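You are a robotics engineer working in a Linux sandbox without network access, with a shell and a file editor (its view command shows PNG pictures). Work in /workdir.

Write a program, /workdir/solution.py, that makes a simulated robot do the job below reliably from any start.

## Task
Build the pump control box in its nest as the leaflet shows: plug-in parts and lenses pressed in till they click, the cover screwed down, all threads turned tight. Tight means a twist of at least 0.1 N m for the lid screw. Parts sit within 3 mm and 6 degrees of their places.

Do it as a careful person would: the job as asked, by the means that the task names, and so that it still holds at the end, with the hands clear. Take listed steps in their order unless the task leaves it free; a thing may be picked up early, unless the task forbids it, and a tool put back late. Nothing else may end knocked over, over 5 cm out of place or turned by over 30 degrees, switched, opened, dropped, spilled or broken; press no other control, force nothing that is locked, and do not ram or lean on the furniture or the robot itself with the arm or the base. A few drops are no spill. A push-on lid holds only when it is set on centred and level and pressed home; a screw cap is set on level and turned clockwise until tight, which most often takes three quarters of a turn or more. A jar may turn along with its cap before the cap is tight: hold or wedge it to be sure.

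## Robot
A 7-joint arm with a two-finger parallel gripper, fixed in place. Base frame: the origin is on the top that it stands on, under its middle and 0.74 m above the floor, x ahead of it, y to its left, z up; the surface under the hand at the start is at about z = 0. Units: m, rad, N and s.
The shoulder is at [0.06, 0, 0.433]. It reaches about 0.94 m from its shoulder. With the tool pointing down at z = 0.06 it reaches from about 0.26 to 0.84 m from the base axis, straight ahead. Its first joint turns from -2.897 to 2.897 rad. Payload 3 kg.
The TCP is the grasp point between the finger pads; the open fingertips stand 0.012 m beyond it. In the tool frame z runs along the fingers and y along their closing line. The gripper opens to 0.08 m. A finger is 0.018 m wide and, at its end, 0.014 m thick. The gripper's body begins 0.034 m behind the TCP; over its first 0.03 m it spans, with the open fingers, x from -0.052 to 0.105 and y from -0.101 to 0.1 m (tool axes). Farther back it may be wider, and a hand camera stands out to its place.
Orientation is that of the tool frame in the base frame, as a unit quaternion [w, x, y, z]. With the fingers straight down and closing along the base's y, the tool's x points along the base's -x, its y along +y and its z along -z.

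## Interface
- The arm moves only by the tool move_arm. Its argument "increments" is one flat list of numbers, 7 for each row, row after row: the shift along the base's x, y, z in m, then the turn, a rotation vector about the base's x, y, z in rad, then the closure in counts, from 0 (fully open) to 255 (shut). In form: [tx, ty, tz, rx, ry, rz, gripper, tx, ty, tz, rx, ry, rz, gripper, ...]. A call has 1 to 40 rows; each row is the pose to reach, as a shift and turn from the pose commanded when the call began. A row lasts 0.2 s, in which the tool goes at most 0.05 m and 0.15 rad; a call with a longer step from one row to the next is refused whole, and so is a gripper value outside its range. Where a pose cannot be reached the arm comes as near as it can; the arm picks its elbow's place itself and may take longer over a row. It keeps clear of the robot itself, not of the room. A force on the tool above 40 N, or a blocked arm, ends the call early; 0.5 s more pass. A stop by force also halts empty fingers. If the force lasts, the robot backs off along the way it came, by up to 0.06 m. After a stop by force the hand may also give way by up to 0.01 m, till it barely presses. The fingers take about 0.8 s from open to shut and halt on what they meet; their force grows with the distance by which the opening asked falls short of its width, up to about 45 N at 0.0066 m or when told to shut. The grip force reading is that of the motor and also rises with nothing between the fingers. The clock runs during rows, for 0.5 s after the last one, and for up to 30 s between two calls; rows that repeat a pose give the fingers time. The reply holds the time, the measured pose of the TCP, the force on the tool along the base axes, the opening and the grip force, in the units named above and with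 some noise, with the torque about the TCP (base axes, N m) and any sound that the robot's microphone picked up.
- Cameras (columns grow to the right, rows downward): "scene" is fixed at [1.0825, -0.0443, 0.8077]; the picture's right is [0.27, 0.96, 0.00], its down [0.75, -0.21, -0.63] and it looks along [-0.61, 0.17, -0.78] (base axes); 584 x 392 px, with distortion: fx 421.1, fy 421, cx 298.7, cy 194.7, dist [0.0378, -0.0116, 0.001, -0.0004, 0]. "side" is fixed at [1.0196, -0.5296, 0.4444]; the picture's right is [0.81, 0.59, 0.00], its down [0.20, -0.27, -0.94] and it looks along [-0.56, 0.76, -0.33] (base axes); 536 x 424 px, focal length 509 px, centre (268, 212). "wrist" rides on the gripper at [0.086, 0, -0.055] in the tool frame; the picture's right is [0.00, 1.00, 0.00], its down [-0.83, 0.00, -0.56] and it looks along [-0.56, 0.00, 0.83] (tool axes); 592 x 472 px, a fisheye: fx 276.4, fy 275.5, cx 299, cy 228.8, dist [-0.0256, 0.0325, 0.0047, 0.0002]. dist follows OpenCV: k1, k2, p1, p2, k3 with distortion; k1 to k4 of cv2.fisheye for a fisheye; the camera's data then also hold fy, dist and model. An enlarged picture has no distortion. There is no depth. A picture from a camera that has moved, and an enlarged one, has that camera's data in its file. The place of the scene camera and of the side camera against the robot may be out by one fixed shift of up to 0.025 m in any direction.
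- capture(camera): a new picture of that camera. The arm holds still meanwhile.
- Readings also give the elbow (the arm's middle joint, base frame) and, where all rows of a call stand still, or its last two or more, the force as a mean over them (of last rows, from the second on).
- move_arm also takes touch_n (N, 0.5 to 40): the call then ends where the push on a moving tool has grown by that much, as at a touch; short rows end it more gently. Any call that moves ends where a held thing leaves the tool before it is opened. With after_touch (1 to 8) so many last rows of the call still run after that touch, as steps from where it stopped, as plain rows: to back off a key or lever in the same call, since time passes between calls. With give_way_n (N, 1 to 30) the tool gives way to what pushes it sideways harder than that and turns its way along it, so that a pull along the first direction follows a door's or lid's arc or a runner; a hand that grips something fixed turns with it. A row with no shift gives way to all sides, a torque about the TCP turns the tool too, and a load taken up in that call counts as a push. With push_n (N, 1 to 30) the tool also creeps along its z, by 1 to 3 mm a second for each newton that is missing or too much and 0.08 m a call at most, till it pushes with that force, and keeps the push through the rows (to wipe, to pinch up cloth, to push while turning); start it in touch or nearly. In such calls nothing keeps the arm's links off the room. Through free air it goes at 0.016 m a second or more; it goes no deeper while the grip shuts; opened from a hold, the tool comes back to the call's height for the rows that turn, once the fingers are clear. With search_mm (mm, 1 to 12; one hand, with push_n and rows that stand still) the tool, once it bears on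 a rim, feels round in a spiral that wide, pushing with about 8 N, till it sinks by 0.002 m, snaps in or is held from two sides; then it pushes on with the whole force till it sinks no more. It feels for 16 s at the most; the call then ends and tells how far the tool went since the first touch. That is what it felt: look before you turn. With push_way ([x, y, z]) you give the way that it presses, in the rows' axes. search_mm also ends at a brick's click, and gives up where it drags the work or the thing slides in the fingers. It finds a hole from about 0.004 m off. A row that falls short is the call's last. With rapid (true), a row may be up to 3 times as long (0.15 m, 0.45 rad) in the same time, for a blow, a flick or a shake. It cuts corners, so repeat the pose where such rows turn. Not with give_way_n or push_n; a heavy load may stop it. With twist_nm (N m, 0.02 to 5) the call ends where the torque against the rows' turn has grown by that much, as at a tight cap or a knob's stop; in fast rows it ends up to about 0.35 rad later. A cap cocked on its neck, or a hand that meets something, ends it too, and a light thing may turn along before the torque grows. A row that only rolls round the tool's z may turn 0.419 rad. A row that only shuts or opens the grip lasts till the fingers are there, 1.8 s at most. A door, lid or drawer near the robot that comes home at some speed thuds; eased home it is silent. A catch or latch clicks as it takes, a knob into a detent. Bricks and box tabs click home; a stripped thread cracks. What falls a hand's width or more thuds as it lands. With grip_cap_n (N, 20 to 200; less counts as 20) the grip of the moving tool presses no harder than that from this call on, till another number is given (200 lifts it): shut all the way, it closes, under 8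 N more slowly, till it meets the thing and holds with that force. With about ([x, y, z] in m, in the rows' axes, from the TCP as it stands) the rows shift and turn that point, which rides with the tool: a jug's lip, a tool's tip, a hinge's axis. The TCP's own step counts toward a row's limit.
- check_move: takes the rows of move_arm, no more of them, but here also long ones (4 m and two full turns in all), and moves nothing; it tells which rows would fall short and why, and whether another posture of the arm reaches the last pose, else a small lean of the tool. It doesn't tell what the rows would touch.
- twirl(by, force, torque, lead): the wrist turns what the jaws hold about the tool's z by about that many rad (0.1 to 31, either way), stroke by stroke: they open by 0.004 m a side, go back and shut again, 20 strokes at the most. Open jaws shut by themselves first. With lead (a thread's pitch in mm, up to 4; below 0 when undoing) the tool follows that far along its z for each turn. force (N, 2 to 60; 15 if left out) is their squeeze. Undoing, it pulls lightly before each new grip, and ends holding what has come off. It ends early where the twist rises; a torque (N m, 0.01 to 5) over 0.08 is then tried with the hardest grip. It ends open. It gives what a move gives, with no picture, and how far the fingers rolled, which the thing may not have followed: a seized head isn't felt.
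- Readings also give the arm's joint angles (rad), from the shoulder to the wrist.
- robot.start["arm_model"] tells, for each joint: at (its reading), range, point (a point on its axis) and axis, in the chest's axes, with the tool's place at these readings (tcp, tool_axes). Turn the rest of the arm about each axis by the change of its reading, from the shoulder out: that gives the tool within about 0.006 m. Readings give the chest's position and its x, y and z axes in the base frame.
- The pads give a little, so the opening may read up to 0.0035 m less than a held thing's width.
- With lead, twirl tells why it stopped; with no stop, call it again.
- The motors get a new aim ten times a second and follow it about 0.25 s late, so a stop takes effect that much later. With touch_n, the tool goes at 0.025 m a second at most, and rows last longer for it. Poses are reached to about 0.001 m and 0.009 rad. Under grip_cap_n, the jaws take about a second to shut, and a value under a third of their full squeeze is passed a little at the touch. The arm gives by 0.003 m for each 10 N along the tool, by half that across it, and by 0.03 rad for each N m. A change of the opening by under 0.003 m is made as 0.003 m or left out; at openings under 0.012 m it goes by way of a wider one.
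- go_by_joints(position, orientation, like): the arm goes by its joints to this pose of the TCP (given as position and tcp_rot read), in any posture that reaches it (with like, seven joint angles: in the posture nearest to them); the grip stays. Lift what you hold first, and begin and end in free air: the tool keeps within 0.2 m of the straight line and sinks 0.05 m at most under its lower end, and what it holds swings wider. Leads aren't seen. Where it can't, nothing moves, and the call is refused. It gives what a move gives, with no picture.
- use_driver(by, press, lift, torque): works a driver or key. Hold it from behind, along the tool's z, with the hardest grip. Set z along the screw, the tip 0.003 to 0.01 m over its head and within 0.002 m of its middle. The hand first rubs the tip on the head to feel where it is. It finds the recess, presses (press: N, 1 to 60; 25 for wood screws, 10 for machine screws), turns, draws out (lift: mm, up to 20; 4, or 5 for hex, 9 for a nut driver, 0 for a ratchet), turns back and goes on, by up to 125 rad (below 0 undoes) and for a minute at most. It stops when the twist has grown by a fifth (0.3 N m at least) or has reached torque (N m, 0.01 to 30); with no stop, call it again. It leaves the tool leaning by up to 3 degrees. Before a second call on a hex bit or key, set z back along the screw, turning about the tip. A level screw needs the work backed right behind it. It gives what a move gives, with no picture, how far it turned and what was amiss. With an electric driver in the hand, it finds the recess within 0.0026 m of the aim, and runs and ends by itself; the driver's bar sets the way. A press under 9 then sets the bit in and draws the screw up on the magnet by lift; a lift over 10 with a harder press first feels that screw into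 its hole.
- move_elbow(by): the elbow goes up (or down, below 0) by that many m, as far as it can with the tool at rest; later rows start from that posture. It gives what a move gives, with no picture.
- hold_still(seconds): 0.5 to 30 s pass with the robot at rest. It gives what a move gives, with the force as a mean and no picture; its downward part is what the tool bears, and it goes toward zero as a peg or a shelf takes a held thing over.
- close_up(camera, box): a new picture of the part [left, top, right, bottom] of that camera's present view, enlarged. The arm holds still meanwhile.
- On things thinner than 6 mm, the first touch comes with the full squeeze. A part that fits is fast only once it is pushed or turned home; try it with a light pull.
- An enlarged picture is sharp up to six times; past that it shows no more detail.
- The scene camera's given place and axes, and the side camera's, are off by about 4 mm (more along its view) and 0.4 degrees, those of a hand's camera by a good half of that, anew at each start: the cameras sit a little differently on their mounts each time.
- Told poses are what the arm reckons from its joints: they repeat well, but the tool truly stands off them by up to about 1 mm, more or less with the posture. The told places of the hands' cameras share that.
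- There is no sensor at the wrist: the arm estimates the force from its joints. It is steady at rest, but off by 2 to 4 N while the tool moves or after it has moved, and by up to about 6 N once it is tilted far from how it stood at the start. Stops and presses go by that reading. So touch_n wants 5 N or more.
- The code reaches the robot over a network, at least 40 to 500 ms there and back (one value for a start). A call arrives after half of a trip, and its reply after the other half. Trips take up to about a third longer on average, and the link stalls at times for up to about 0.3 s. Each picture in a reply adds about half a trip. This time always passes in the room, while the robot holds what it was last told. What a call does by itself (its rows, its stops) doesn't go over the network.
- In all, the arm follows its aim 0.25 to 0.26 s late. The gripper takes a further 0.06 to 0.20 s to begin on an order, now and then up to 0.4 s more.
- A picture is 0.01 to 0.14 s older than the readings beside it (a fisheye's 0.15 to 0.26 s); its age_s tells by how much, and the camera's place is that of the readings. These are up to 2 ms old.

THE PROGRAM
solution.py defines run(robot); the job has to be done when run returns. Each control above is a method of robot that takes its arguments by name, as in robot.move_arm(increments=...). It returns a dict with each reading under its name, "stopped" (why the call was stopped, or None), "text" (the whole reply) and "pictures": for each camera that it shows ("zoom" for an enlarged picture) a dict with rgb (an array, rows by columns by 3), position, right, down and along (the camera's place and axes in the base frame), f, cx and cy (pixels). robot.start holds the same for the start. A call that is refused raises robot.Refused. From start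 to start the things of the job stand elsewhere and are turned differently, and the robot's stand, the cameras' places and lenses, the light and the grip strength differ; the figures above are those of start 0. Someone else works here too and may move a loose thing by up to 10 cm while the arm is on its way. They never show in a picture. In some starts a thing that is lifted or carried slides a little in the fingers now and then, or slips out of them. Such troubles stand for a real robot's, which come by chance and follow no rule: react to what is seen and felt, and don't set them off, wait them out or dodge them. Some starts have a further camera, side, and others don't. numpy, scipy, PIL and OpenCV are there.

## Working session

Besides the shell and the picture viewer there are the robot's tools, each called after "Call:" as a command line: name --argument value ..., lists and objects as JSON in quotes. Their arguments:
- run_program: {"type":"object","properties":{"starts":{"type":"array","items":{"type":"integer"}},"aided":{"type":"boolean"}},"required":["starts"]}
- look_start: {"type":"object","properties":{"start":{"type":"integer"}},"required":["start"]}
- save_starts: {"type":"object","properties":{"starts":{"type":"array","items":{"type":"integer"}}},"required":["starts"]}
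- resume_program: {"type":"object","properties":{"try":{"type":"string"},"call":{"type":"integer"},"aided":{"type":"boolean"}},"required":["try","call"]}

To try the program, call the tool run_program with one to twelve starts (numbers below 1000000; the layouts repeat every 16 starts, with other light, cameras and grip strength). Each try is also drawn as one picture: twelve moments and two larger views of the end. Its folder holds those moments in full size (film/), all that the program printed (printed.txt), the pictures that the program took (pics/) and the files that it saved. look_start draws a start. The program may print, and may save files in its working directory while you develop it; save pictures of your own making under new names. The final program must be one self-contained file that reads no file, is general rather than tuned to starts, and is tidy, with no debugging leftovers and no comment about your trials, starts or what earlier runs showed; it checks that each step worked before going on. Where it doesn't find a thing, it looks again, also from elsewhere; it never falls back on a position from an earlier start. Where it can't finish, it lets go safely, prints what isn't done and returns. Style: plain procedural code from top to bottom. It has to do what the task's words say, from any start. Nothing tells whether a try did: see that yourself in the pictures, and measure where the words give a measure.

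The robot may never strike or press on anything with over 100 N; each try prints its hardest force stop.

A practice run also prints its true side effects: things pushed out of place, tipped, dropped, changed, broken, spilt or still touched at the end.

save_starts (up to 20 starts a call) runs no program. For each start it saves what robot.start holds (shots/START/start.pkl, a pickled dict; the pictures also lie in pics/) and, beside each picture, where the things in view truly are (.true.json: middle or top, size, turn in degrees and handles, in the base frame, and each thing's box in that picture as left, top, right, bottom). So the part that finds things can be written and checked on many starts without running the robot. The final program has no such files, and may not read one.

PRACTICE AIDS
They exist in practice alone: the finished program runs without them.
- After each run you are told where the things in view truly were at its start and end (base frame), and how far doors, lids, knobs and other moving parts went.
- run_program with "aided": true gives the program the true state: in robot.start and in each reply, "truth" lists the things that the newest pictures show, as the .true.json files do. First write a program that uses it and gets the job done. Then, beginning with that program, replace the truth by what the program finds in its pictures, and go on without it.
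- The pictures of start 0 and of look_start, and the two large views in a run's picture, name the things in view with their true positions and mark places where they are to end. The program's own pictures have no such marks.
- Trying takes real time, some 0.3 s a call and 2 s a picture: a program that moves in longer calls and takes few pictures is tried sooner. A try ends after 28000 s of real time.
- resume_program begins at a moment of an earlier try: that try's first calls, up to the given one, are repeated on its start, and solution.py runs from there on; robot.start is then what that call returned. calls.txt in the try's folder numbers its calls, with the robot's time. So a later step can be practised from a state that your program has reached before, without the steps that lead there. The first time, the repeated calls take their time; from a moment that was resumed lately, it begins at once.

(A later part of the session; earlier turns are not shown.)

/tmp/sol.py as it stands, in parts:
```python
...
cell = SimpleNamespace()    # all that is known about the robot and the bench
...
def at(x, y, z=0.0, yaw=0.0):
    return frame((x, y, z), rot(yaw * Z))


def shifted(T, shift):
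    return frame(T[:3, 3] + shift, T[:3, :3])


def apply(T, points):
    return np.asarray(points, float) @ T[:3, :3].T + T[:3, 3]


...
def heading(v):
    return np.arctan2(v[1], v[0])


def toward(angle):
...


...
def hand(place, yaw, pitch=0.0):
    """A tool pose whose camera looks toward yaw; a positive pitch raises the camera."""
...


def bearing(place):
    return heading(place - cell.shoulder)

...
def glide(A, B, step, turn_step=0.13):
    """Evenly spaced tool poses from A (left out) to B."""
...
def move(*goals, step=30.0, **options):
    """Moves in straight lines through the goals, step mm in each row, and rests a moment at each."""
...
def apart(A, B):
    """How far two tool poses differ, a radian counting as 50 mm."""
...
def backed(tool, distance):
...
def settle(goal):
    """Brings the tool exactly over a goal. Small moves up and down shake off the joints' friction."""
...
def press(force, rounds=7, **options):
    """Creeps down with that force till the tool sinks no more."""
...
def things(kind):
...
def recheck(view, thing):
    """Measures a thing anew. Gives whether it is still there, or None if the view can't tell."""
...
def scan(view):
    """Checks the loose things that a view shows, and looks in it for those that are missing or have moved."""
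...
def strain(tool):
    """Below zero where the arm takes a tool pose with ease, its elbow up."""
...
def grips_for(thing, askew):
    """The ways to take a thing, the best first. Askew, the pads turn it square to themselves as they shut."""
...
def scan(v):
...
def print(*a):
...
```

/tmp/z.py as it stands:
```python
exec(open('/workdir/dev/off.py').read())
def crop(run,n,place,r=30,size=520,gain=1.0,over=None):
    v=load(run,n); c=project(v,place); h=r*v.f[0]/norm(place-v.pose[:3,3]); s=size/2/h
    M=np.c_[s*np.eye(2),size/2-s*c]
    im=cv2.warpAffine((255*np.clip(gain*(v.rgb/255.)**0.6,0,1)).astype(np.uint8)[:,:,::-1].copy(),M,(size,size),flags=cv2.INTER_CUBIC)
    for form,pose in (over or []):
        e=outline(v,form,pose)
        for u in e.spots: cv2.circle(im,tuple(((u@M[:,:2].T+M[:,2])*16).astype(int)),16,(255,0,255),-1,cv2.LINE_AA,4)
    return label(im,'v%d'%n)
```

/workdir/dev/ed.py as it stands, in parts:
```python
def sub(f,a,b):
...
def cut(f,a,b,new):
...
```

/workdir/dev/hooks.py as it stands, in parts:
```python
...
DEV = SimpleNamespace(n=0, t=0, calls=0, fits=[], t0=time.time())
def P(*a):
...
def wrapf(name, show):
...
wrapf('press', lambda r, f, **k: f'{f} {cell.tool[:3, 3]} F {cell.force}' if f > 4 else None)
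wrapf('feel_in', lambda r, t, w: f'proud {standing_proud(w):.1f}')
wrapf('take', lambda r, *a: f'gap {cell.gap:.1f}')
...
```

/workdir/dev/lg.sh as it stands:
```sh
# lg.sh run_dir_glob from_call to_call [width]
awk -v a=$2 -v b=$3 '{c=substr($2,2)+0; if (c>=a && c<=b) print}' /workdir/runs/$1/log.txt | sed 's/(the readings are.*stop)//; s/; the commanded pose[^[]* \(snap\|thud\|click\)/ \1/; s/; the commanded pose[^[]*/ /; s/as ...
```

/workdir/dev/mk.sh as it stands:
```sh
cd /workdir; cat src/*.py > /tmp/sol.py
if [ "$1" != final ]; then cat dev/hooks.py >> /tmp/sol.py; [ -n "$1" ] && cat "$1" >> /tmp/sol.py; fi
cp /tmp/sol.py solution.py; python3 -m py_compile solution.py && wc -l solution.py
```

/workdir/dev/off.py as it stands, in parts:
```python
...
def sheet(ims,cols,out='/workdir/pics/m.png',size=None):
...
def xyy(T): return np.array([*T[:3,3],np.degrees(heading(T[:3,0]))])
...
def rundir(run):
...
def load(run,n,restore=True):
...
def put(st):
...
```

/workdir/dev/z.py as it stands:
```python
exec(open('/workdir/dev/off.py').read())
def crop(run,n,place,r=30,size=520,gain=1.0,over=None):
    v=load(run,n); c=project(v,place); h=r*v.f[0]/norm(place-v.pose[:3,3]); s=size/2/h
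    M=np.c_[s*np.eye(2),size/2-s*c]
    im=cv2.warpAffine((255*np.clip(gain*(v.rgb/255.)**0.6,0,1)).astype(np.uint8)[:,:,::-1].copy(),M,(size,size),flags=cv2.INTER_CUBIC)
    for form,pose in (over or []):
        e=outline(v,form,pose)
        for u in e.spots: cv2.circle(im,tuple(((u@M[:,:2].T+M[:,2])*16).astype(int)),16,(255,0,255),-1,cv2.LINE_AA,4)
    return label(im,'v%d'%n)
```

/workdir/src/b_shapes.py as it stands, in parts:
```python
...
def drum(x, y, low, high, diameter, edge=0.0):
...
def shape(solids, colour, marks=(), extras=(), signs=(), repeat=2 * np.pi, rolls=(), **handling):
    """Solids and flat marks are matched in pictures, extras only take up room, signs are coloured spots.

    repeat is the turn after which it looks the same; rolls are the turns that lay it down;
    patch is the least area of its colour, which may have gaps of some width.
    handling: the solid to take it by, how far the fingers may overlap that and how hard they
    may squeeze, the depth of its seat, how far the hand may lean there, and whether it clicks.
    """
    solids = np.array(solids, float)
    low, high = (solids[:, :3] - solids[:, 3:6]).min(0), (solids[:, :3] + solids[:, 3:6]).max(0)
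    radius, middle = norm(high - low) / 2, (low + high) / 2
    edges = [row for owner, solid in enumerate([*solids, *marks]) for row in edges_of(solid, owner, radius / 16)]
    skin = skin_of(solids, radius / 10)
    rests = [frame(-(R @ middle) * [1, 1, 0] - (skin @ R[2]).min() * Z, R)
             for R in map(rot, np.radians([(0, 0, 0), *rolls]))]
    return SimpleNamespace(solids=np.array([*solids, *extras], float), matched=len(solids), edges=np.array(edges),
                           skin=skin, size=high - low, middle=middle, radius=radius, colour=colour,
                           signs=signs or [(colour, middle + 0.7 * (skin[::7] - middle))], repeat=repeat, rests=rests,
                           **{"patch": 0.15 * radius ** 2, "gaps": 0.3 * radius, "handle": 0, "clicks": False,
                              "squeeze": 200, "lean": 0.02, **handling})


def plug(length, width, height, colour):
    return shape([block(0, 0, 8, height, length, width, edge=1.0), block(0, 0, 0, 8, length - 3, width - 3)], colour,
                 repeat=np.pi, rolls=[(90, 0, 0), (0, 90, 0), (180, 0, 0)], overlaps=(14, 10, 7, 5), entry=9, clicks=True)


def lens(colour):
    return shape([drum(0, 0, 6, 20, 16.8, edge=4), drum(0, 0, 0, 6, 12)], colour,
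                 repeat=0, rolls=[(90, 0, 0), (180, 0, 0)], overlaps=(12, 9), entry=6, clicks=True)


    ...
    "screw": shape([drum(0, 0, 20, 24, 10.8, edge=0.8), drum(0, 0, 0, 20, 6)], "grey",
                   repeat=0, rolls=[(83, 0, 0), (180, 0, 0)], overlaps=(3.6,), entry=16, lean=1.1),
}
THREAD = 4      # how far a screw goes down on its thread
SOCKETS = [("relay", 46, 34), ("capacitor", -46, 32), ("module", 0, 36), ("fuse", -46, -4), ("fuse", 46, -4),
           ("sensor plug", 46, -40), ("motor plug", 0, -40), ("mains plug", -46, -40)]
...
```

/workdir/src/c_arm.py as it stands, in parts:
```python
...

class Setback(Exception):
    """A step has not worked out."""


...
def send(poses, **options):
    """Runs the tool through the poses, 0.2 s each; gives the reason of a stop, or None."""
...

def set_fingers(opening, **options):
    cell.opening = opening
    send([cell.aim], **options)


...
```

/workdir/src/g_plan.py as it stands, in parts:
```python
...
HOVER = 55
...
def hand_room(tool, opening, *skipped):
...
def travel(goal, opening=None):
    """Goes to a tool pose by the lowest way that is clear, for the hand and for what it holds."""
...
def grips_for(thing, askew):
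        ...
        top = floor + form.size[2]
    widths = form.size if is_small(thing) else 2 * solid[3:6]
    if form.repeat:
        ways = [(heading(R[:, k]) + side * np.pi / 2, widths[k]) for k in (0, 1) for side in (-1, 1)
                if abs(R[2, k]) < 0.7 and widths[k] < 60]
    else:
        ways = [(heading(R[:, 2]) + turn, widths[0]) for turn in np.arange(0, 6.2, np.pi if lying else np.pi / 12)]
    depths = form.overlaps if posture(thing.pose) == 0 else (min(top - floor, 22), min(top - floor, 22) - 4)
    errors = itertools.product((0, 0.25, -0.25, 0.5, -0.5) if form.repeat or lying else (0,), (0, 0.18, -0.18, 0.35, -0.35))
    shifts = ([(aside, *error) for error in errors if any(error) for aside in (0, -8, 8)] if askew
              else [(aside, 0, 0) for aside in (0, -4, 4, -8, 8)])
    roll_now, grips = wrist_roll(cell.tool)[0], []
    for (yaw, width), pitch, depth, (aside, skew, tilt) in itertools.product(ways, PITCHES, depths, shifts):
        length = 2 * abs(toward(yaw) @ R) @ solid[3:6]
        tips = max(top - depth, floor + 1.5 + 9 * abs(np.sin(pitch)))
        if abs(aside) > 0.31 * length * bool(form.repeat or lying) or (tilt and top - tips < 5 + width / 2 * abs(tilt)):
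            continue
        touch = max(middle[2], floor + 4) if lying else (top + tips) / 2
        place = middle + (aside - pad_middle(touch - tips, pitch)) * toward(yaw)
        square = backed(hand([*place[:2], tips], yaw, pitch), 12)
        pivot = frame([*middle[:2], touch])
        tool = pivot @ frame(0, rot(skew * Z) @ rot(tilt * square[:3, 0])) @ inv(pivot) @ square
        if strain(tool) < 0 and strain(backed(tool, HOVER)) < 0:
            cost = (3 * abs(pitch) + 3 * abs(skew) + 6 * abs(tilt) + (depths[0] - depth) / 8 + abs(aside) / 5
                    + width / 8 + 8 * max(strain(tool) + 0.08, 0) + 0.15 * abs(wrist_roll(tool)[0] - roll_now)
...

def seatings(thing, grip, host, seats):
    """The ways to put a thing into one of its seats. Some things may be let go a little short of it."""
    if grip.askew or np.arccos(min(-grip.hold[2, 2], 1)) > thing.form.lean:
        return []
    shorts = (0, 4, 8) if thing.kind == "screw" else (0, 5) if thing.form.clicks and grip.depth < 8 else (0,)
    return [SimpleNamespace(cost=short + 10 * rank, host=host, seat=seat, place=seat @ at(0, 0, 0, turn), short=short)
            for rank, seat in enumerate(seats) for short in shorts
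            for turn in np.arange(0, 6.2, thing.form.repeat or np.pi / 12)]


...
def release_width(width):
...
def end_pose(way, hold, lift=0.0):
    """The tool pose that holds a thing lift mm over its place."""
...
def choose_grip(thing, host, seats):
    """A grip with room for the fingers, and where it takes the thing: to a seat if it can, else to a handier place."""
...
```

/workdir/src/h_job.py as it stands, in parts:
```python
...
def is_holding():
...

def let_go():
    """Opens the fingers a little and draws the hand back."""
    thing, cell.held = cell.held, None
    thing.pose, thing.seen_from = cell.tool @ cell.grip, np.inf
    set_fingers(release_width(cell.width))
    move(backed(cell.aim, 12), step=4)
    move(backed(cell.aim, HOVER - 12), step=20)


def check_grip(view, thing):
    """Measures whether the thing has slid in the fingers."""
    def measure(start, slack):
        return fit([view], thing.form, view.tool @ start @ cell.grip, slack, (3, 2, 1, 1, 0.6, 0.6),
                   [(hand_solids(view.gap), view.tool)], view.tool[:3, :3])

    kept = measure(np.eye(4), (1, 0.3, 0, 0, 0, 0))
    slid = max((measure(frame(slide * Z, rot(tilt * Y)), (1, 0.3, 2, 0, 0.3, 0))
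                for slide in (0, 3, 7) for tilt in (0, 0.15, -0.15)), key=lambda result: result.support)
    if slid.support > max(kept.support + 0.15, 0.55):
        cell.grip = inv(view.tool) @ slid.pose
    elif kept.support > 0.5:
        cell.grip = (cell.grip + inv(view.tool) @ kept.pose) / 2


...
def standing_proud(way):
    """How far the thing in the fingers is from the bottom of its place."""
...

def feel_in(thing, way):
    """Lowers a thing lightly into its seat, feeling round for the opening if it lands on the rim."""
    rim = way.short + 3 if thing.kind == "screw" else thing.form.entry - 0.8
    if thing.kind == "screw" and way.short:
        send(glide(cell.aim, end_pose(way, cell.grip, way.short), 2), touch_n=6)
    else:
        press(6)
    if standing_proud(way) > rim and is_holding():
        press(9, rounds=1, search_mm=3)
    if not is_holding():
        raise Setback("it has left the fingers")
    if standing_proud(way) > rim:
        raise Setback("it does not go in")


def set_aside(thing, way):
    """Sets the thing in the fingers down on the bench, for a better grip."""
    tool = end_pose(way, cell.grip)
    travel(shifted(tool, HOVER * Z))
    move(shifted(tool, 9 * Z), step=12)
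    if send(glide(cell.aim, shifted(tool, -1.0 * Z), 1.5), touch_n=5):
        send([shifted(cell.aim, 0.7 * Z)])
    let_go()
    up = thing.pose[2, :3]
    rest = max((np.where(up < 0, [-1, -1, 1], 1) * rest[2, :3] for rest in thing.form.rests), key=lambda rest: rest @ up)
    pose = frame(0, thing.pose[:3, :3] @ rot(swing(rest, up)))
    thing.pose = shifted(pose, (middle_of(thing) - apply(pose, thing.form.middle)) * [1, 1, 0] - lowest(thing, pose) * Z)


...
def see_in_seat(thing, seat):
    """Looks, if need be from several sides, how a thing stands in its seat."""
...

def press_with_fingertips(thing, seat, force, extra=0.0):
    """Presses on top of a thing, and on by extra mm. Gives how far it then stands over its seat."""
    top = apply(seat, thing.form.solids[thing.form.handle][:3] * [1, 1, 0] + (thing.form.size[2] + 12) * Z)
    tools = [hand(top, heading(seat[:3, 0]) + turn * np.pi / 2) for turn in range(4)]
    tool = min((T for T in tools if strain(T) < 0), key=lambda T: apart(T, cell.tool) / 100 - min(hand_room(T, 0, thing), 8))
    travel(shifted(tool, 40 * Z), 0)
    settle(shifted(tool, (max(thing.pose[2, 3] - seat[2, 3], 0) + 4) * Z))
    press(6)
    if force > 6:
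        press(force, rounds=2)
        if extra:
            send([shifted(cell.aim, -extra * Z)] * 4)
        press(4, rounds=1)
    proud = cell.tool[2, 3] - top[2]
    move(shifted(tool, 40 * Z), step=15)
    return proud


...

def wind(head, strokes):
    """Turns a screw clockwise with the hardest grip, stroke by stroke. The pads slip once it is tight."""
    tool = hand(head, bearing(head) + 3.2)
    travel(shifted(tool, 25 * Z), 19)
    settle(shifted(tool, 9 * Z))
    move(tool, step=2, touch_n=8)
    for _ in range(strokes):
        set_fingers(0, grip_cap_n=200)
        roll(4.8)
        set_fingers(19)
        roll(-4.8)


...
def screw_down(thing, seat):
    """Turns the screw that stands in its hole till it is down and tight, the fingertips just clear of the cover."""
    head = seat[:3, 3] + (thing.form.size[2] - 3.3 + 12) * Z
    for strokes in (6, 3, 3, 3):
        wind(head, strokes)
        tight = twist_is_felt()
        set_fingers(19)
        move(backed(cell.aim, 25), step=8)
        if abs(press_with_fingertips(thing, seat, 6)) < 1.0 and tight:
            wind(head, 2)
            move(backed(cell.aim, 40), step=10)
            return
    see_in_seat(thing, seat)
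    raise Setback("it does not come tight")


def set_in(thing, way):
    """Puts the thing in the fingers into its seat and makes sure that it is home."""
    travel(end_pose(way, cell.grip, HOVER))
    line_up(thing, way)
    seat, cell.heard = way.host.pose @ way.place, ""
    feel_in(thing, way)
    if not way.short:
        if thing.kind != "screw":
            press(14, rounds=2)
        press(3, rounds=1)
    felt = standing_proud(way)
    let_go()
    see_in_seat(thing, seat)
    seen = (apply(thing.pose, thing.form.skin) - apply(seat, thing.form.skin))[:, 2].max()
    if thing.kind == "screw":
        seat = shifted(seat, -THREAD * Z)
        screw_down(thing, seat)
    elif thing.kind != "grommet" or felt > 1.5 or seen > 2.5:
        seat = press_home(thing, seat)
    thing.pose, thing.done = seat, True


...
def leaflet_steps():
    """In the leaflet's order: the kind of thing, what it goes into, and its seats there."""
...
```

View /workdir/pics/m.png

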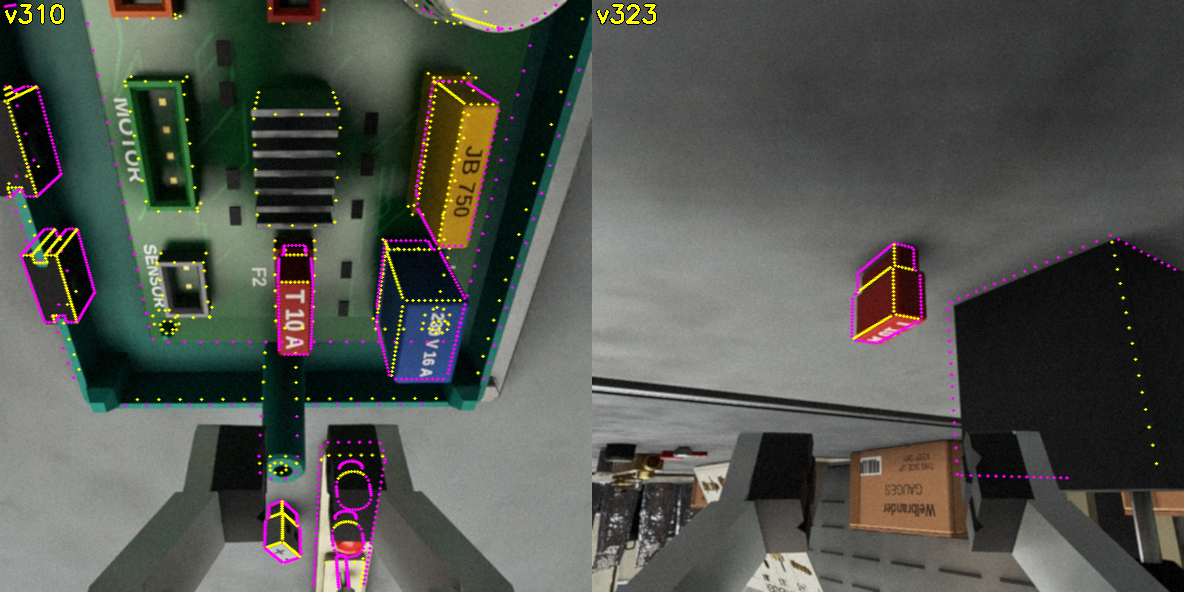

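```bash
cd /workdir; cat dev/ed.py; cp -r src /tmp/src_028; cat > /tmp/e.py <<'E'
exec(open('/workdir/dev/ed.py').read())
sub('b_shapes.py','''repeat=np.pi, rolls=[(90, 0, 0), (0, 90, 0), (180, 0, 0)], overlaps=(14, 10, 7, 5), entry=9, clicks=True)''',
 '''repeat=np.pi, rolls=[(90, 0, 0), (0, 90, 0), (180, 0, 0)], overlaps=(14, 10, 7, 5), entry=9, lean=0.62,
                 clicks=True)''')
sub('b_shapes.py','''    return shape([drum(0, 0, 6, 20, 16.8, edge=4), drum(0, 0, 0, 6, 12)], colour,
                 repeat=0, rolls=[(90, 0, 0), (180, 0, 0)], overlaps=(12, 9), entry=6, clicks=True)''',
'''    return shape([drum(0, 0, 6.5, 18, 17, edge=3.5), drum(0, 0, 6, 10, 16.4), drum(0, 0, 16, 20, 13.2),
                  drum(0, 0, 0, 6, 11.6, edge=0.8)], colour,
                 repeat=0, rolls=[(90, 0, 0), (180, 0, 0)], overlaps=(10.2,), entry=6, clicks=True)''')
sub('c_arm.py','''def set_fingers(''','''def clicked():
    return "snap" in cell.heard


def bear(force, floor=0.0):
    """Raises or eases the push on what is under the tool to that force, but goes no lower than floor.

    It goes in small steps, so that nothing is struck when a part gives way, and it slants
    toward the robot, since the loaded arm yields outward. After a click a light push is enough.
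    """
    way = -Z - 0.13 * toward(bearing(cell.tool[:3, 3]))
    for _ in range(12):
        step = min(((min(force, 15) if clicked() else force) - cell.force[2]) / STIFFNESS, 4)
        if abs(step) < 0.7 or (step > 0 and cell.tool[2, 3] < floor):
            break
        goal = shifted(cell.aim, step * way)
        if send(glide(cell.aim, goal, 1.0 if step > 0 else 3.0) + [goal]):
            break
    cell.aim = shifted(cell.aim, cell.tool[:3, 3] - cell.aim[:3, 3])


def set_fingers(''')
sub('c_arm.py','''class Setback(''','''STIFFNESS = 2.8     # of the arm, downward, in N for each mm


class Setback(''')
sub('g_plan.py','''(0, 0.25, -0.25, 0.5, -0.5) if form.repeat''','''(0, 0.25, -0.25, 0.5, -0.5, 0.7, -0.7) if form.repeat''')
sub('g_plan.py','''def seatings(thing, grip, host, seats):
    """The ways to put a thing into one of its seats. Some things may be let go a little short of it."""
    if grip.askew or np.arccos(min(-grip.hold[2, 2], 1)) > thing.form.lean:
        return []
    shorts = (0, 4, 8) if thing.kind == "screw" else (0, 5) if thing.form.clicks and grip.depth < 8 else (0,)
''','''def seatings(thing, grip, host, seats):
    """The ways to put a thing into one of its seats. A screw may be let go a little short of it."""
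    if grip.askew or np.arccos(min(-grip.hold[2, 2], 1)) > thing.form.lean:
        return []
    shorts = (0, 4, 8) if thing.kind == "screw" else (0,)
''')
E
python3 /tmp/e.py; cat > /tmp/a.py <<'E'
exec(open('/workdir/dev/off.py').read())
import glob
def show(r,t):
    if r[0] is None: print(t.kind,'none'); return
    g,w=r; e=end_pose(w,g.hold)
    print(t.kind,xyy(t.pose).round(),'yaw %.0f pitch %.0f w %.0f d %.0f open %.0f'%(np.degrees(heading(-g.tool[:3,0])),np.degrees(g.pitch),g.width,g.depth,g.opening),'askew',g.askew,'final',bool(w.host),'room pick %.1f put %.1f'%(hand_room(g.tool,g.opening,t),hand_room(e,release_width(g.width),t)),'put yaw %.0f'%np.degrees(heading(-e[:3,0])), g.hold[:3,3].round(1))
def plan(run,n):
    put(pickle.load(open(f'{rundir(run)}/s{n:03d}.pkl','rb')))
    exec(open('/workdir/src/h_job.py').read(),G)
    for k,h,seats in leaflet_steps():
        seats=[s for s in seats if not any(t.done and norm((t.pose - h.pose @ s)[:3, 3]) < 10 for t in things(k))]
        if seats:
            t=min((t for t in things(k) if not t.done),key=lambda t:norm((t.pose-h.pose@seats[0])[:3,3])); t0=time.time(); show(choose_grip(t,h,seats),t); print('   %.1fs'%(time.time()-t0)); return t,h,seats
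for run in ('28_0','28_3','28_13'):
    for f in sorted(glob.glob(rundir(run)+'/s???.pkl'))[4:]:
        if run=='28_0' or 250<int(f[-7:-4])<330: plan(run,int(f[-7:-4]))
t,h,seats=plan('28_13',320); load('28_13',323); v=load('28_13',323); scan(v); t=things('fuse')[0 if not things('fuse')[0].done else 1]; show(choose_grip(t,things('board')[0],seats),t)
E
python3 /tmp/a.py
```

```text
def sub(f,a,b):
    f='/workdir/'+f; s=open(f).read(); assert s.count(a)==1,(f,a,s.count(a)); open(f,'w').write(s.replace(a,b))
def cut(f,a,b,new):
    f='/workdir/'+f; s=open(f).read(); i=s.index(a); j=s.index(b,i+1) if b else len(s); open(f,'w').write(s[:i]+new+s[j:])
relay [638. 235.   0.  24.] yaw 24 pitch 0 w 17 d 14 open 29 askew False final True room pick 24.1 put 13.0 put yaw 0 [ 0.  0. 34.]
   0.3sTraceback (most recent call last):
  File "/tmp/e.py", line 2, in <module>
    sub('b_shapes.py','''repeat=np.pi, rolls=[(90, 0, 0), (0, 90, 0), (180, 0, 0)], overlaps=(14, 10, 7, 5), entry=9, clicks=True)''',
    ~~~^^^^^^^^^^^^^^^^^^^^^^^^^^^^^^^^^^^^^^^^^^^^^^^^^^^^^^^^^^^^^^^^^^^^^^^^^^^^^^^^^^^^^^^^^^^^^^^^^^^^^^^^^^^^^^^^^^^^^^^^^^^^^^^
     '''repeat=np.pi, rolls=[(90, 0, 0), (0, 90, 0), (180, 0, 0)], overlaps=(14, 10, 7, 5), entry=9, lean=0.62,
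     ^^^^^^^^^^^^^^^^^^^^^^^^^^^^^^^^^^^^^^^^^^^^^^^^^^^^^^^^^^^^^^^^^^^^^^^^^^^^^^^^^^^^^^^^^^^^^^^^^^^^^^^^^^
                     clicks=True)''')
                     ^^^^^^^^^^^^^^^^
  File "<string>", line 2, in sub
FileNotFoundError: [Errno 2] No such file or directory: '/workdir/b_shapes.py'
Traceback (most recent call last):
  File "/tmp/a.py", line 16, in <module>
    if run=='28_0' or 250<int(f[-7:-4])<330: plan(run,int(f[-7:-4]))
                                             ~~~~^^^^^^^^^^^^^^^^^^^
  File "/tmp/a.py", line 8, in plan
    put(pickle.load(open(f'{rundir(run)}/s{n:03d}.pkl','rb')))
                            ~~~~~~^^^^^
  File "<string>", line 76, in rundir
ValueError: invalid literal for int() with base 10: '<function run at 0x7fedb119afc0>'
```

```bash
cd /workdir; sed -i "s#f='/workdir/'+f;#f='/workdir/'+(f if '/' in f else 'src/'+f);#" dev/ed.py; python3 /tmp/e.py; sed -i "s/    exec(open('\/workdir\/src\/h_job.py').read(),G)//; s/^for run in/for rn in/; s/rundir(run)+/rundir(rn)+/; s/if run=='28_0' or 250<int(f\[-7:-4\])<330: plan(run,/if rn=='28_0' or 250<int(f[-7:-4])<330: plan(rn,/" /tmp/a.py; python3 /tmp/a.py; head -13 /tmp/a.py > dev/pl.py
```

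```text
relay [638. 235.   0.  24.] yaw 24 pitch 0 w 17 d 14 open 29 askew False final True room pick 24.1 put 13.0 put yaw 0 [ 0.  0. 34.]
   0.3s
capacitor [728. 130.   0.  18.] yaw -30 pitch 0 w 28 d 14 open 40 askew False final True room pick 29.4 put 19.6 put yaw -2 [ 0.  0. 41.]
   0.3s
module [577. 142.   0. 151.] yaw -29 pitch 0 w 8 d 14 open 20 askew False final True room pick 15.3 put 9.0 put yaw 0 [ 0.  0. 30.]
   0.2s
fuse [ 795.  141.    0. -178.] yaw 2 pitch 0 w 10 d 10 open 22 askew False final True room pick 15.1 put 5.0 put yaw -0 [ 0.  0. 26.]
   0.2s
fuse [863. 192.   0. 156.] yaw 66 pitch -34 w 28 d 10 open 42 askew True final False room pick 11.6 put 7.1 put yaw 149 [10.7 -0.  21.7]
   3.2s
sensor plug [755. 242.   0.  24.] yaw 24 pitch 0 w 12 d 10 open 24 askew False final True room pick 15.8 put 6.0 put yaw -0 [ 0. -0. 27.]
   0.1s
motor plug [576.  79.   0.  10.] yaw 10 pitch 0 w 12 d 10 open 24 askew False final True room pick 24.1 put 4.3 put yaw 0 [ 0. -0. 27.]
   0.2s
mains plug [650. 136.   0.  36.] yaw 36 pitch 0 w 12 d 10 open 24 askew False final True room pick 30.0 put 6.0 put yaw 0 [ 0. -0. 27.]
   0.2s
cover [-38. 328.   0.  10.] yaw 10 pitch 0 w 37 d 13 open 49 askew False final True room pick 6.0 put 23.1 put yaw 0 [ 0.  0. 57.]
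   0.1s
screw [718. 300.   4.   0.] yaw -15 pitch 0 w 11 d 4 open 23 askew False final True room pick 10.4 put 4.4 put yaw 0 [-0.  -0.  32.4]
   0.1s
screw [763. 300.   4.   0.] yaw -150 pitch 0 w 11 d 4 open 23 askew False final True room pick 9.3 put 4.4 put yaw -150 [ 0.   0.  32.4]
   0.1s
green lens [628. 300.   4.   0.] yaw -150 pitch 0 w 17 d 10 open 24 askew False final True room pick 3.8 put 1.8 put yaw -150 [ 0.  -0.  19.8]
   0.4s
fuse [724. 130.   0. 145.] yaw -35 pitch 0 w 10 d 10 open 22 askew False final True room pick 30.0 put 4.7 put yaw -0 [ 0.  0. 26.]
   0.2s
fuse [852.  92.   0.  39.] yaw 129 pitch 28 w 28 d 7 open 36 askew False final True room pick 25.2 put 2.4 put yaw 90 [-10.4  -0.   25.7]
   1.7s
module [730. 352.   0.  15.] yaw 15 pitch 0 w 8 d 14 open 20 askew False final True room pick 15.8 put 9.1 put yaw -0 [ 0. -0. 30.]
   0.2s
fuse [701.  50.   0.  24.] yaw 24 pitch 0 w 10 d 10 open 22 askew False final True room pick 30.0 put 4.2 put yaw -0 [ 0.  0. 26.]
   0.2s
fuse [879. 187.   0.   7.] yaw 47 pitch -34 w 10 d 10 open 43 askew True final False room pick 6.3 put 6.8 put yaw 150 [ 4.   0.  26.2]
   2.1s
fuse [879. 187.   0.   7.] yaw 47 pitch -34 w 10 d 10 open 43 askew True final False room pick 6.3 put 6.8 put yaw 150 [ 4.   0.  26.2]
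   2.1s
fuse [879. 189.   0.   7.] yaw 47 pitch -34 w 10 d 10 open 43 askew True final False room pick 5.2 put 6.8 put yaw 150 [ 4.   0.  26.2]
```

```bash
cd /workdir; cat > /tmp/a.py <<'E'
exec(open('/workdir/dev/pl.py').read())
t,h,seats=plan('28_3',286)
t.pose=at(560,70,0,0.1); out=[]
for g in grips_for(t,False):
    for w in seatings(t,g,h,seats):
        e=end_pose(w,g.hold)
        if strain(e)<0:
            r=min(hand_room(T,release_width(g.width),t) for T in (e,backed(e,12),backed(e,30)))
            if r>0: out.append((round(r,1),g.width,round(np.degrees(g.pitch)),g.depth,round(np.degrees(heading(-e[:3,0]))),round(g.cost,1),g.hold[:3,3].round(1).tolist()))
for o in sorted(out,reverse=True)[:24]: print(*o)
E
python3 /tmp/a.py
```

```text
fuse [852.  92.   0.  39.] yaw 129 pitch 28 w 28 d 7 open 36 askew False final True room pick 25.2 put 2.4 put yaw 90 [-10.4  -0.   25.7]
   1.8s
2.4 28.0 34 5 90 6.7 [-14.3, 0.0, 25.3]
2.3 28.0 34 5 90 7.1 [-14.3, 0.0, 25.3]
2.3 28.0 28 7 90 6.2 [-10.4, 0.0, 25.7]
2.3 28.0 28 7 90 6.1 [-10.4, 0.0, 25.7]
2.1 28.0 28 5 90 6.4 [-11.9, 0.0, 27.2]
2.1 28.0 28 5 90 6.3 [-11.9, 0.0, 27.2]
1.8 28.0 34 7 90 6.9 [-12.8, 0.0, 23.8]
1.8 28.0 34 7 90 6.5 [-12.8, 0.0, 23.8]
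1.1 10.0 34 5 0 5.8 [-7.7, -0.0, 29.8]
0.9 28.0 28 10 90 5.8 [-8.9, 0.0, 23.1]
0.9 28.0 28 10 90 5.7 [-8.9, 0.0, 23.1]
0.9 28.0 20 5 90 6.0 [-8.2, 0.0, 29.2]
0.9 28.0 20 5 90 5.8 [-8.2, 0.0, 29.2]
0.7 10.0 34 7 0 5.6 [-6.2, 0.0, 28.3]
0.4 10.0 28 7 0 5.3 [-3.3, -0.0, 29.5]
0.4 10.0 28 5 0 5.5 [-4.9, -0.0, 30.9]
0.3 10.0 34 10 0 5.2 [-4.0, 0.0, 26.2]
0.2 28.0 10 5 90 5.5 [-3.7, 0.0, 30.6]
0.2 28.0 10 5 90 5.3 [-3.7, 0.0, 30.6]
0.1 28.0 0 5 90 4.9 [0.0, 0.0, 31.0]
0.1 28.0 0 5 90 4.8 [-0.0, 0.0, 31.0]
0.0 10.0 34 14 0 4.7 [-2.9, -0.0, 22.1]
```

```bash
cd /workdir; sh dev/lg.sh 028_start0 270 310 120 | grep grip; cat > /tmp/e.py <<'E'
exec(open('/workdir/dev/ed.py').read())
sub('g_plan.py','''        if abs(aside) > 0.31 * length * bool(form.repeat or lying) or (tilt and top - tips < 5 + width / 2 * abs(tilt)):
''','''        if (abs(aside) > 0.31 * length * bool(form.repeat or lying) or width * abs(np.tan(skew)) > length
                or (tilt and top - tips < 5 + width / 2 * abs(tilt))):
''')
cut('h_job.py','def let_go():','def check_grip','''def let_go():
    """Opens the fingers as far as there is room, and draws the hand back."""
    thing, cell.held = cell.held, None
    thing.pose, thing.seen_from = cell.tool @ cell.grip, np.inf
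    least = release_width(max(cell.width, cell.gap))
    set_fingers(next((least + more for more in (8, 4, 2)
                      if all(hand_room(backed(cell.tool, back), least + more, thing)
                             > min(hand_room(cell.tool, least, thing) - 0.1, 2.5) for back in (0, 12, 30))), least))
    move(backed(cell.aim, 12), backed(cell.aim, HOVER), step=12)


''')
cut('h_job.py','def feel_in(','def set_aside','''def feel_in(thing, way):
    """Lowers a thing into its seat, feeling round for the opening if it lands on the rim."""
    rim = way.short + 3 if thing.kind == "screw" else thing.form.entry - 0.8
    if way.short:
        send(glide(cell.aim, end_pose(way, cell.grip, way.short), 2), touch_n=6)
    else:
        press(6)
    if standing_proud(way) > rim and is_holding():
        press(9, rounds=1, search_mm=3)
    if not is_holding():
        raise Setback("it has left the fingers")
    if not way.short:
        bear(thing.form.push, end_pose(way, cell.grip)[2, 3] - 3)
        bear(2)
    if standing_proud(way) > (4.5 if thing.form.clicks else rim) and not clicked():
        raise Setback("it does not go in")


''')
cut('h_job.py','def press_with_fingertips(','def wind(','''def press_with_fingertips(thing, seat, force, clearance):
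    """Presses on top of a thing, coming down from clearance mm over its seat. Gives how far it then stands over it."""
    top = apply(seat, thing.form.solids[thing.form.handle][:3] * [1, 1, 0] + (thing.form.size[2] + 12) * Z)
    tools = [hand(top, heading(seat[:3, 0]) + turn * np.pi / 2) for turn in range(4)]
    tool = min((T for T in tools if strain(T) < 0), key=lambda T: apart(T, cell.tool) / 100 - min(hand_room(T, 0, thing), 8))
    travel(shifted(tool, 40 * Z), 0)
    settle(shifted(tool, clearance * Z))
    press(6)
    if force > 6:
        bear(force, top[2] - 3)
    proud = cell.tool[2, 3] - top[2]
    bear(3)
    move(shifted(tool, 40 * Z), step=15)
    return proud


def press_home(thing, seat):
    """Presses a thing down till it is level with its seat and, if it is of that kind, has clicked.

    Gives the seat at the height that was felt.
    """
    for _ in range(2):
        proud = press_with_fingertips(thing, seat, thing.form.push, 14 if thing.form.clicks else 8)
        if abs(proud) < 2.2 and (clicked() or not thing.form.clicks):
            return shifted(seat, proud * Z)
        if proud < -4:
            thing.sure, thing.fallen = False, True
            raise Setback("it is not in its seat")
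    see_in_seat(thing, seat)
    raise Setback("it is not home")


''')
sub('h_job.py','press_with_fingertips(thing, seat, 6))','press_with_fingertips(thing, seat, 6, THREAD + 4))')
cut('h_job.py','''    feel_in(thing, way)
    if not way.short:''','    thing.pose, thing.done','''    feel_in(thing, way)
    felt = standing_proud(way)
    let_go()
    if not (clicked() and abs(felt) < 2.5):
        see_in_seat(thing, seat)
        seen = (apply(thing.pose, thing.form.skin) - apply(seat, thing.form.skin))[:, 2].max()
        if thing.kind == "screw":
            seat = shifted(seat, -THREAD * Z)
            screw_down(thing, seat)
        elif thing.kind != "grommet" or felt > 1.5 or seen > 2.5:
            seat = press_home(thing, seat)
''')
sub('h_job.py','    thing.pose, thing.done = seat, True','    thing.pose, thing.loose, thing.done = seat, False, True')
sub('b_shapes.py','''    return SimpleNamespace(solids=np.array([*solids, *extras], float), matched''','''    return SimpleNamespace(solids=np.array([*solids, *extras], float), matched''')
sub('b_shapes.py','''"squeeze": 200, "lean": 0.02, **handling})''','''"squeeze": 200, "lean": 0.02, "push": 14, **handling})''')
sub('b_shapes.py','''may squeeze, the depth of its seat, how far the hand may lean there, and whether it clicks.''','''may squeeze, the depth of its seat, how far the hand may lean there, the push that it takes, and whether it clicks.''')
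s=open('/workdir/src/b_shapes.py').read().replace('clicks=True','push=32, clicks=True').replace('overlaps=(3.6,), entry=16,','overlaps=(3.6,), entry=16, push=6,'); open('/workdir/src/b_shapes.py','w').write(s)
sub('dev/hooks.py',"wrapf('feel_in'","""_bear = bear
def bear(f, *a):
    n = DEV.calls; _bear(f, *a)
    if f > 6: P('bear', f, DEV.calls - n, cell.tool[:3, 3], 'F', cell.force)
wrapf('feel_in'""")
E
python3 /tmp/e.py; cat dev/mk.sh
cat > /tmp/e1.py <<'E'
def leaflet_steps():
    base, board, cover = (things(kind)[0] for kind in ("base", "board", "cover"))
    return [("green lens", cover, [at(-26, -48, 36)]), ("red lens", cover, [at(26, -48, 36)]), ("board", base, [at(0, 8, 20)]),
            *((kind, board, [at(x, y, 2) for _, x, y in sockets]) for kind, sockets in itertools.groupby(SOCKETS, lambda socket: socket[0]))]
E
sh dev/mk.sh /tmp/e1.py
```

```text
c270 grip fuse at [ 794.1 140.6 0. -177.5] yaw 3 pitch 0 w 10 d 10 open 22 
c277 check_grip v276 kept 0.73 slid 0.83 [ 0.4 0.1 -0. ] [ 0. 0. -0.]
c302 grip fuse at [862.5 191.6 0. 155.8] yaw 66 pitch -34 w 28 d 10 open 42 askew True final False short 0 (2.1s)
c306 grip fuse at [861.9 193. 0. 155.4] yaw 65 pitch -34 w 28 d 10 open 42 askew True final False short 0 (2.2s)
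cd /workdir; cat src/*.py > /tmp/sol.py
if [ "$1" != final ]; then cat dev/hooks.py >> /tmp/sol.py; [ -n "$1" ] && cat "$1" >> /tmp/sol.py; fi
cp /tmp/sol.py solution.py; python3 -m py_compile solution.py && wc -l solution.py
1556 solution.py
```

Call:
run_program --starts '[8,14]'

```text
start 8: the program ran to its end; ended at 656 s after 366 calls; force stops 1, the hardest at 40 N; side effects: none; picture: runs/032_start8/film.png
truly, at the start (base frame, m): cable grommet middle [0.293, -0.174, 0.009], turned -65.0 degrees; cable grommet middle [0.248, -0.069, 0.009], turned -49.0 degrees; cable grommet middle [0.255, 0.043, 0.009], turned -3.0 degrees; control board middle [0.364, 0.073, 0.014], turned -52.0 degrees; control box cover middle [0.261, 0.265, 0.029], turned -41.0 degrees; mains plug middle [0.507, -0.338, 0.013], turned -34.0 degrees; motor plug middle [0.551, -0.365, 0.013], turned -30.0 degrees; sensor plug middle [0.734, -0.363, 0.013], turned -23.0 degrees; fuse carrier middle [0.629, -0.459, 0.012], turned -88.0 degrees; fuse carrier middle [0.719, -0.414, 0.012], turned -9.0 degrees; motor relay middle [0.478, -0.292, 0.018], turned -43.0 degrees; program module middle [0.647, -0.302, 0.016], turned -25.0 degrees; plug-in capacitor middle [0.711, -0.204, 0.022], turned -32.0 degrees; green lamp lens middle [0.654, -0.23, 0.014], turned -45.0 degrees; red lamp lens middle [0.686, -0.261, 0.014], turned -45.0 degrees; lid screw middle [0.718, -0.293, 0.016], turned -45.0 degrees
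truly, at the end (base frame, m): cable grommet middle [0.293, -0.174, 0.009], turned -65.0 degrees; cable grommet middle [0.248, -0.069, 0.009], turned -49.0 degrees; cable grommet middle [0.255, 0.043, 0.009], turned -3.0 degrees; control board middle [0.511, -0.124, 0.034], turned -45.0 degrees; control box cover middle [0.259, 0.265, 0.029], turned -41.0 degrees; mains plug middle [0.45, -0.119, 0.035], turned -45.0 degrees; motor plug middle [0.483, -0.152, 0.035], turned -45.0 degrees; sensor plug middle [0.515, -0.184, 0.035], turned -45.0 degrees; fuse carrier middle [0.541, -0.159, 0.034], turned -45.0 degrees; fuse carrier middle [0.476, -0.094, 0.034], turned 135.0 degrees; motor relay middle [0.568, -0.132, 0.04], turned -45.0 degrees; program module middle [0.537, -0.098, 0.038], turned -45.0 degrees; plug-in capacitor middle [0.501, -0.069, 0.044], turned -27.0 degrees; green lamp lens middle [0.208, 0.246, 0.046], turned 33.0 degrees; red lamp lens middle [0.247, 0.211, 0.046], turned -4.0 degrees; lid screw middle [0.718, -0.293, 0.016], turned -45.0 degrees
real 615 c111 red lens: it is not in its seat | c366 The box is built.

start 14: the program ran to its end; ended at 753 s after 401 calls; force stops 0; side effects: none; picture: runs/032_start14/film.png
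truly, at the start (base frame, m): cable grommet middle [0.24, -0.146, 0.009], turned -32.0 degrees; cable grommet middle [0.217, 0.048, 0.009], turned -56.0 degrees; cable grommet middle [0.357, 0.094, 0.009], turned -13.0 degrees; control board middle [0.245, 0.14, 0.014], turned -43.0 degrees; control box cover middle [0.137, 0.33, 0.029], turned -60.0 degrees; mains plug middle [0.489, -0.251, 0.013], turned -34.0 degrees; motor plug middle [0.554, -0.179, 0.013], turned -54.0 degrees; sensor plug middle [0.481, -0.311, 0.013], turned -55.0 degrees; fuse carrier middle [0.664, -0.3, 0.012], turned -76.0 degrees; fuse carrier middle [0.711, -0.419, 0.012], turned -35.0 degrees; motor relay middle [0.377, -0.211, 0.018], turned -65.0 degrees; program module middle [0.539, -0.215, 0.016], turned -20.0 degrees; plug-in capacitor middle [0.535, -0.343, 0.022], turned -42.0 degrees; green lamp lens middle [0.583, -0.159, 0.014], turned -45.0 degrees; red lamp lens middle [0.615, -0.191, 0.014], turned -45.0 degrees; lid screw middle [0.647, -0.222, 0.016], turned -45.0 degrees
truly, at the end (base frame, m): cable grommet middle [0.24, -0.146, 0.009], turned -32.0 degrees; cable grommet middle [0.217, 0.048, 0.009], turned -56.0 degrees; cable grommet middle [0.357, 0.094, 0.009], turned -13.0 degrees; control board middle [0.44, -0.054, 0.034], turned -45.0 degrees; control box cover middle [0.136, 0.325, 0.029], turned -59.0 degrees; mains plug middle [0.379, -0.049, 0.035], turned -45.0 degrees; motor plug middle [0.411, -0.082, 0.035], turned -45.0 degrees; sensor plug middle [0.444, -0.114, 0.035], turned -44.0 degrees; fuse carrier middle [0.47, -0.089, 0.035], turned 135.0 degrees; fuse carrier middle [0.405, -0.024, 0.034], turned -45.0 degrees; motor relay middle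 [0.496, -0.062, 0.04], turned -45.0 degrees; program module middle [0.466, -0.028, 0.038], turned -45.0 degrees; plug-in capacitor middle [0.43, 0.002, 0.044], turned -11.0 degrees; green lamp lens middle [0.082, 0.323, 0.046], turned 57.0 degrees; red lamp lens middle [0.109, 0.279, 0.046], turned 60.0 degrees; lid screw middle [0.647, -0.222, 0.016], turned -45.0 degrees
real 675 c401 The box is built.
```

```bash
cd /workdir; for s in 8 14; do sh dev/lg.sh 032_start$s 57 135 120 | grep -v "^c[0-9]* grip"; echo; sh dev/lg.sh 032_start$s 136 500 110 | grep "====\|bear\|snap\|row\|tips\|PRINT" | awk '/====/{printf "\n%s ", $3; next} {$1=""; printf "|%s", $0}' | sed 's/>> None snap [^|]*/SNAP/g'; echo; done
```

```text
c57 fit calibrate base v7 0.80/0.94 [ 0.1 -0.1 -0. 0. 0. -0. ]
c57 fit calibrate base v7 0.61/0.94 [-0.1 0.1 -0. 0. 0. -0.1]
c57 calibrate 7 base [ 505.6 -130.7 -0. -45.3] eye [ 1.4 -0.5 -0.2] [-0.25, 0.18, 0.16] mounts [ 85.5 -0.8 -55.2 85.6 0.
c57 ==== green lens real 76
c60 scan v59 (4.2s)
c64 take gap 15.6 (5.9s)
c68 check_grip v67 kept 0.47 slid 0.52 [0. 0. 0.] [0. 0. 0.]
c68 fit line_up cover v67 0.64/0.75 [ 1.2 -0.6 0. 0. 0. 0.1]
c70 >> None snap [209.3 245.3 56.1] gap 15.6 [-0.6 -1.6 7.4]
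c71 press 6 [209.3 245.3 56.1] F [-0.1 -1.4 4.8] 
c73 bear 32 2 [209.3 245.3 56.1] F [-0.9 -2.7 13.9]
c74 feel_in proud 0.6 
c76 ==== red lens real 108
c79 scan v78 (3.7s)
c83 take gap 15.6 (5.9s)
c87 check_grip v86 kept 0.42 slid 0.57 [-6.9 -0.4 3.4] [ 0. -8.7 -0. ]
c87 fit line_up cover v86 0.54/0.53 [2.1 0.8 0. 0. 0. 0. ]
c92 press 6 [248.5 212.1 62.5] F [ 0.4 -0.4 8.3] 
c96 bear 32 4 [251. 210.9 55.8] F [ 6.4 -2.9 26.6]
c98 feel_in proud -4.1 
c111 PRINT red lens: it is not in its seat
c115 scan v114 MOVED cover[260 264 0 -41]; red lens[252 215 42 -3] (1.2s)
c122 take gap 17.2 (2.1s)
c125 check_grip v124 kept 0.37 slid 0.39 [0. 0. 0.] [0. 0. 0.]
c125 fit line_up cover v124 0.64/0.54 [-0.9 -0.2 0. 0. 0. -0.4]
c127 press 6 [247.6 212.3 64.2] F [2. 0.4 4. ] 
c128 press 9 [251.9 219.7 56.3] F [-1.7 -0.5 8.8] 
c131 >> row 2: LIMIT at 40 N [251.6 218.9 54.3] gap 15.9 [-0.1 -2.4 5.2]
c131 bear 32 3 [251.6 218.9 54.3] F [-0.1 -2.4 5.2]
c133 feel_in proud -1.3 

| SNAP| bear 32 1 [247. 211.5 68. ] F [ 1.8 -0.8 15.3]| tips 0.0
board | bear 14 2 [ 508.9 -128.5 45.6] F [-0.8 0.9 14.1]| bear 14 3 [ 508.9 -127.6 59.8] F [ 0.4 3.2 13.6]| tips -0.2
relay | SNAP| bear 32 4 [ 568.7 -133.4 56. ] F [-0.5 3.6 15.4]
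capacitor | SNAP| bear 32 1 [501.6 -70.4 63.5] F [-3.6 0.5 16.5]
module | SNAP| bear 32 3 [537.9 -99.7 53. ] F [-0.6 0.5 14.8]
fuse | SNAP| bear 32 5 [ 540.8 -159.6 48.6] F [ 1.7 -1.5 16.6]
fuse | SNAP| bear 32 3 [478.3 -91.9 47.2] F [ 0.4 -0.6 16.2]
sensor | SNAP| bear 32 3 [ 514.3 -183.9 54.1] F [-2.8 1.4 13.9]
motor | SNAP| bear 32 3 [ 483.1 -152.7 49. ] F [ 1.3 0.3 14. ]
mains | SNAP| bear 32 7 [ 451.3 -120.7 49.5] F [-0.8 0.9 13.3]| PRINT The box is built.
c71 scan v70 sensor plug[ 480 -311 0 126] (0.7s)
c85 fit calibrate base v7 0.78/0.95 [ 0.1 0.3 -0.1 0. 0. 0.1]
c85 fit calibrate base v7 0.57/0.95 [-0.1 -0.2 -0. 0. 0. 0.1]
c85 calibrate 7 base [433.7 -60.5 -0.1 -45. ] eye [-0.6 0.9 -0.4] [0.11, 0.12, -0.11] mounts [ 85.8 -0.5 -55.3 85. 0.3 -
c85 ==== green lens real 119
c92 take gap 15.9 (3.2s)
c96 check_grip v95 kept 0.43 slid 0.59 [-4.6 -0.2 2.5] [ 0. -8.8 0. ]
c96 fit line_up cover v95 0.59/0.56 [-0.3 1.1 0. 0. 0. -0.1]
c99 press 6 [ 82.2 326.2 62. ] F [ 2.2 -0.8 5.3] 
c105 bear 32 6 [ 82.5 329. 55.5] F [ 0.6 5.9 31.4]
c106 feel_in proud -3.1 
c118 see_in_seat v117 0.54 [-0.5 -0.6 8.8 0. 0.1 -0. ] 
c122 >> None snap [ 82.6 327. 67.9] gap 0.0 [ 2.3 -5.1 23.7]
c123 press 6 [ 82.6 326.7 67.9] F [-0.1 0.6 6.4] 
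c125 bear 32 2 [ 82.6 326.8 67.8] F [ 0.3 -2. 14.3]
c127 tips -0.2 
c127 ==== red lens real 174
c130 scan v129 (3.7s)
c134 take gap 15.7 (5.7s)

| >> row 9: it sank and bears again, or is held from two sides snap [109.2 278.8 56.2] gap 15.7 [ 0.5 -0.7| bear 32 1 [109.2 278.8 56.2] F [ 1. -2.6 14.3]
board | bear 14 3 [437.7 -57. 45.1] F [-0.1 -0.9 15.5]| bear 14 1 [437. -57.7 59.9] F [-2.3 -0.4 13.7]| tips 0.0
relay | SNAP| bear 32 4 [496.7 -63.1 55.5] F [-2. 1.7 14.9]
capacitor | SNAP| bear 32 1 [430.1 -0.2 63.4] F [-2.8 0.5 15.6]
module | SNAP| bear 32 3 [462.5 -27.1 52.6] F [-2. 2.7 15.9]
fuse | SNAP| bear 32 3 [475.5 -96.4 51.2] F [ 1. 1.3 15.6]
fuse | SNAP| bear 32 2 [411.1 -32.8 50.8] F [ 2.4 -1.4 13.8]
sensor | SNAP| bear 32 4 [ 443.6 -115. 49.1] F [ 1.5 -1. 14.5]
motor | SNAP| bear 32 5 [410.9 -82. 49.8] F [-1.9 0.6 16.7]
mains | SNAP| bear 32 3 [378.7 -49.3 49.4] F [-0.6 1. 15.7]| PRINT The box is built.
```

```bash
cd /workdir; cat > /tmp/a.py <<'E'
exec(open('/workdir/dev/z.py').read())
ims=[]
for rn,n,k in (('32_8',59,'green'),('32_8',67,'green'),('32_8',86,'red'),('32_14',95,'green'),('32_8',103,'red'),('32_14',117,'green')):
    try: v=load(rn,n)
    except Exception as e: print(e); continue
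    t=things(k+' lens')[0]; T=v.tool@cell.grip if cell.held is t else t.pose
    if n==59: recheck(v,t); T=t.pose
    if n>100: T=things('cover')[0].pose@at(26 if k=='red' else -26,-48,36)
    ims.append(crop(rn,n,apply(T,(0,0,10)),20,over=[(t.form,T)]))
sheet(ims,3)
E
ls runs/032_start8/v1[01]*.png | xargs -n1 basename | tr '\n' ' '; python3 /tmp/a.py
```

```text
v101.png v104.png v107.png v110.png v114.png v117.png [Errno 2] No such file or directory: '/workdir/runs/032_start8/v103.pkl'
```

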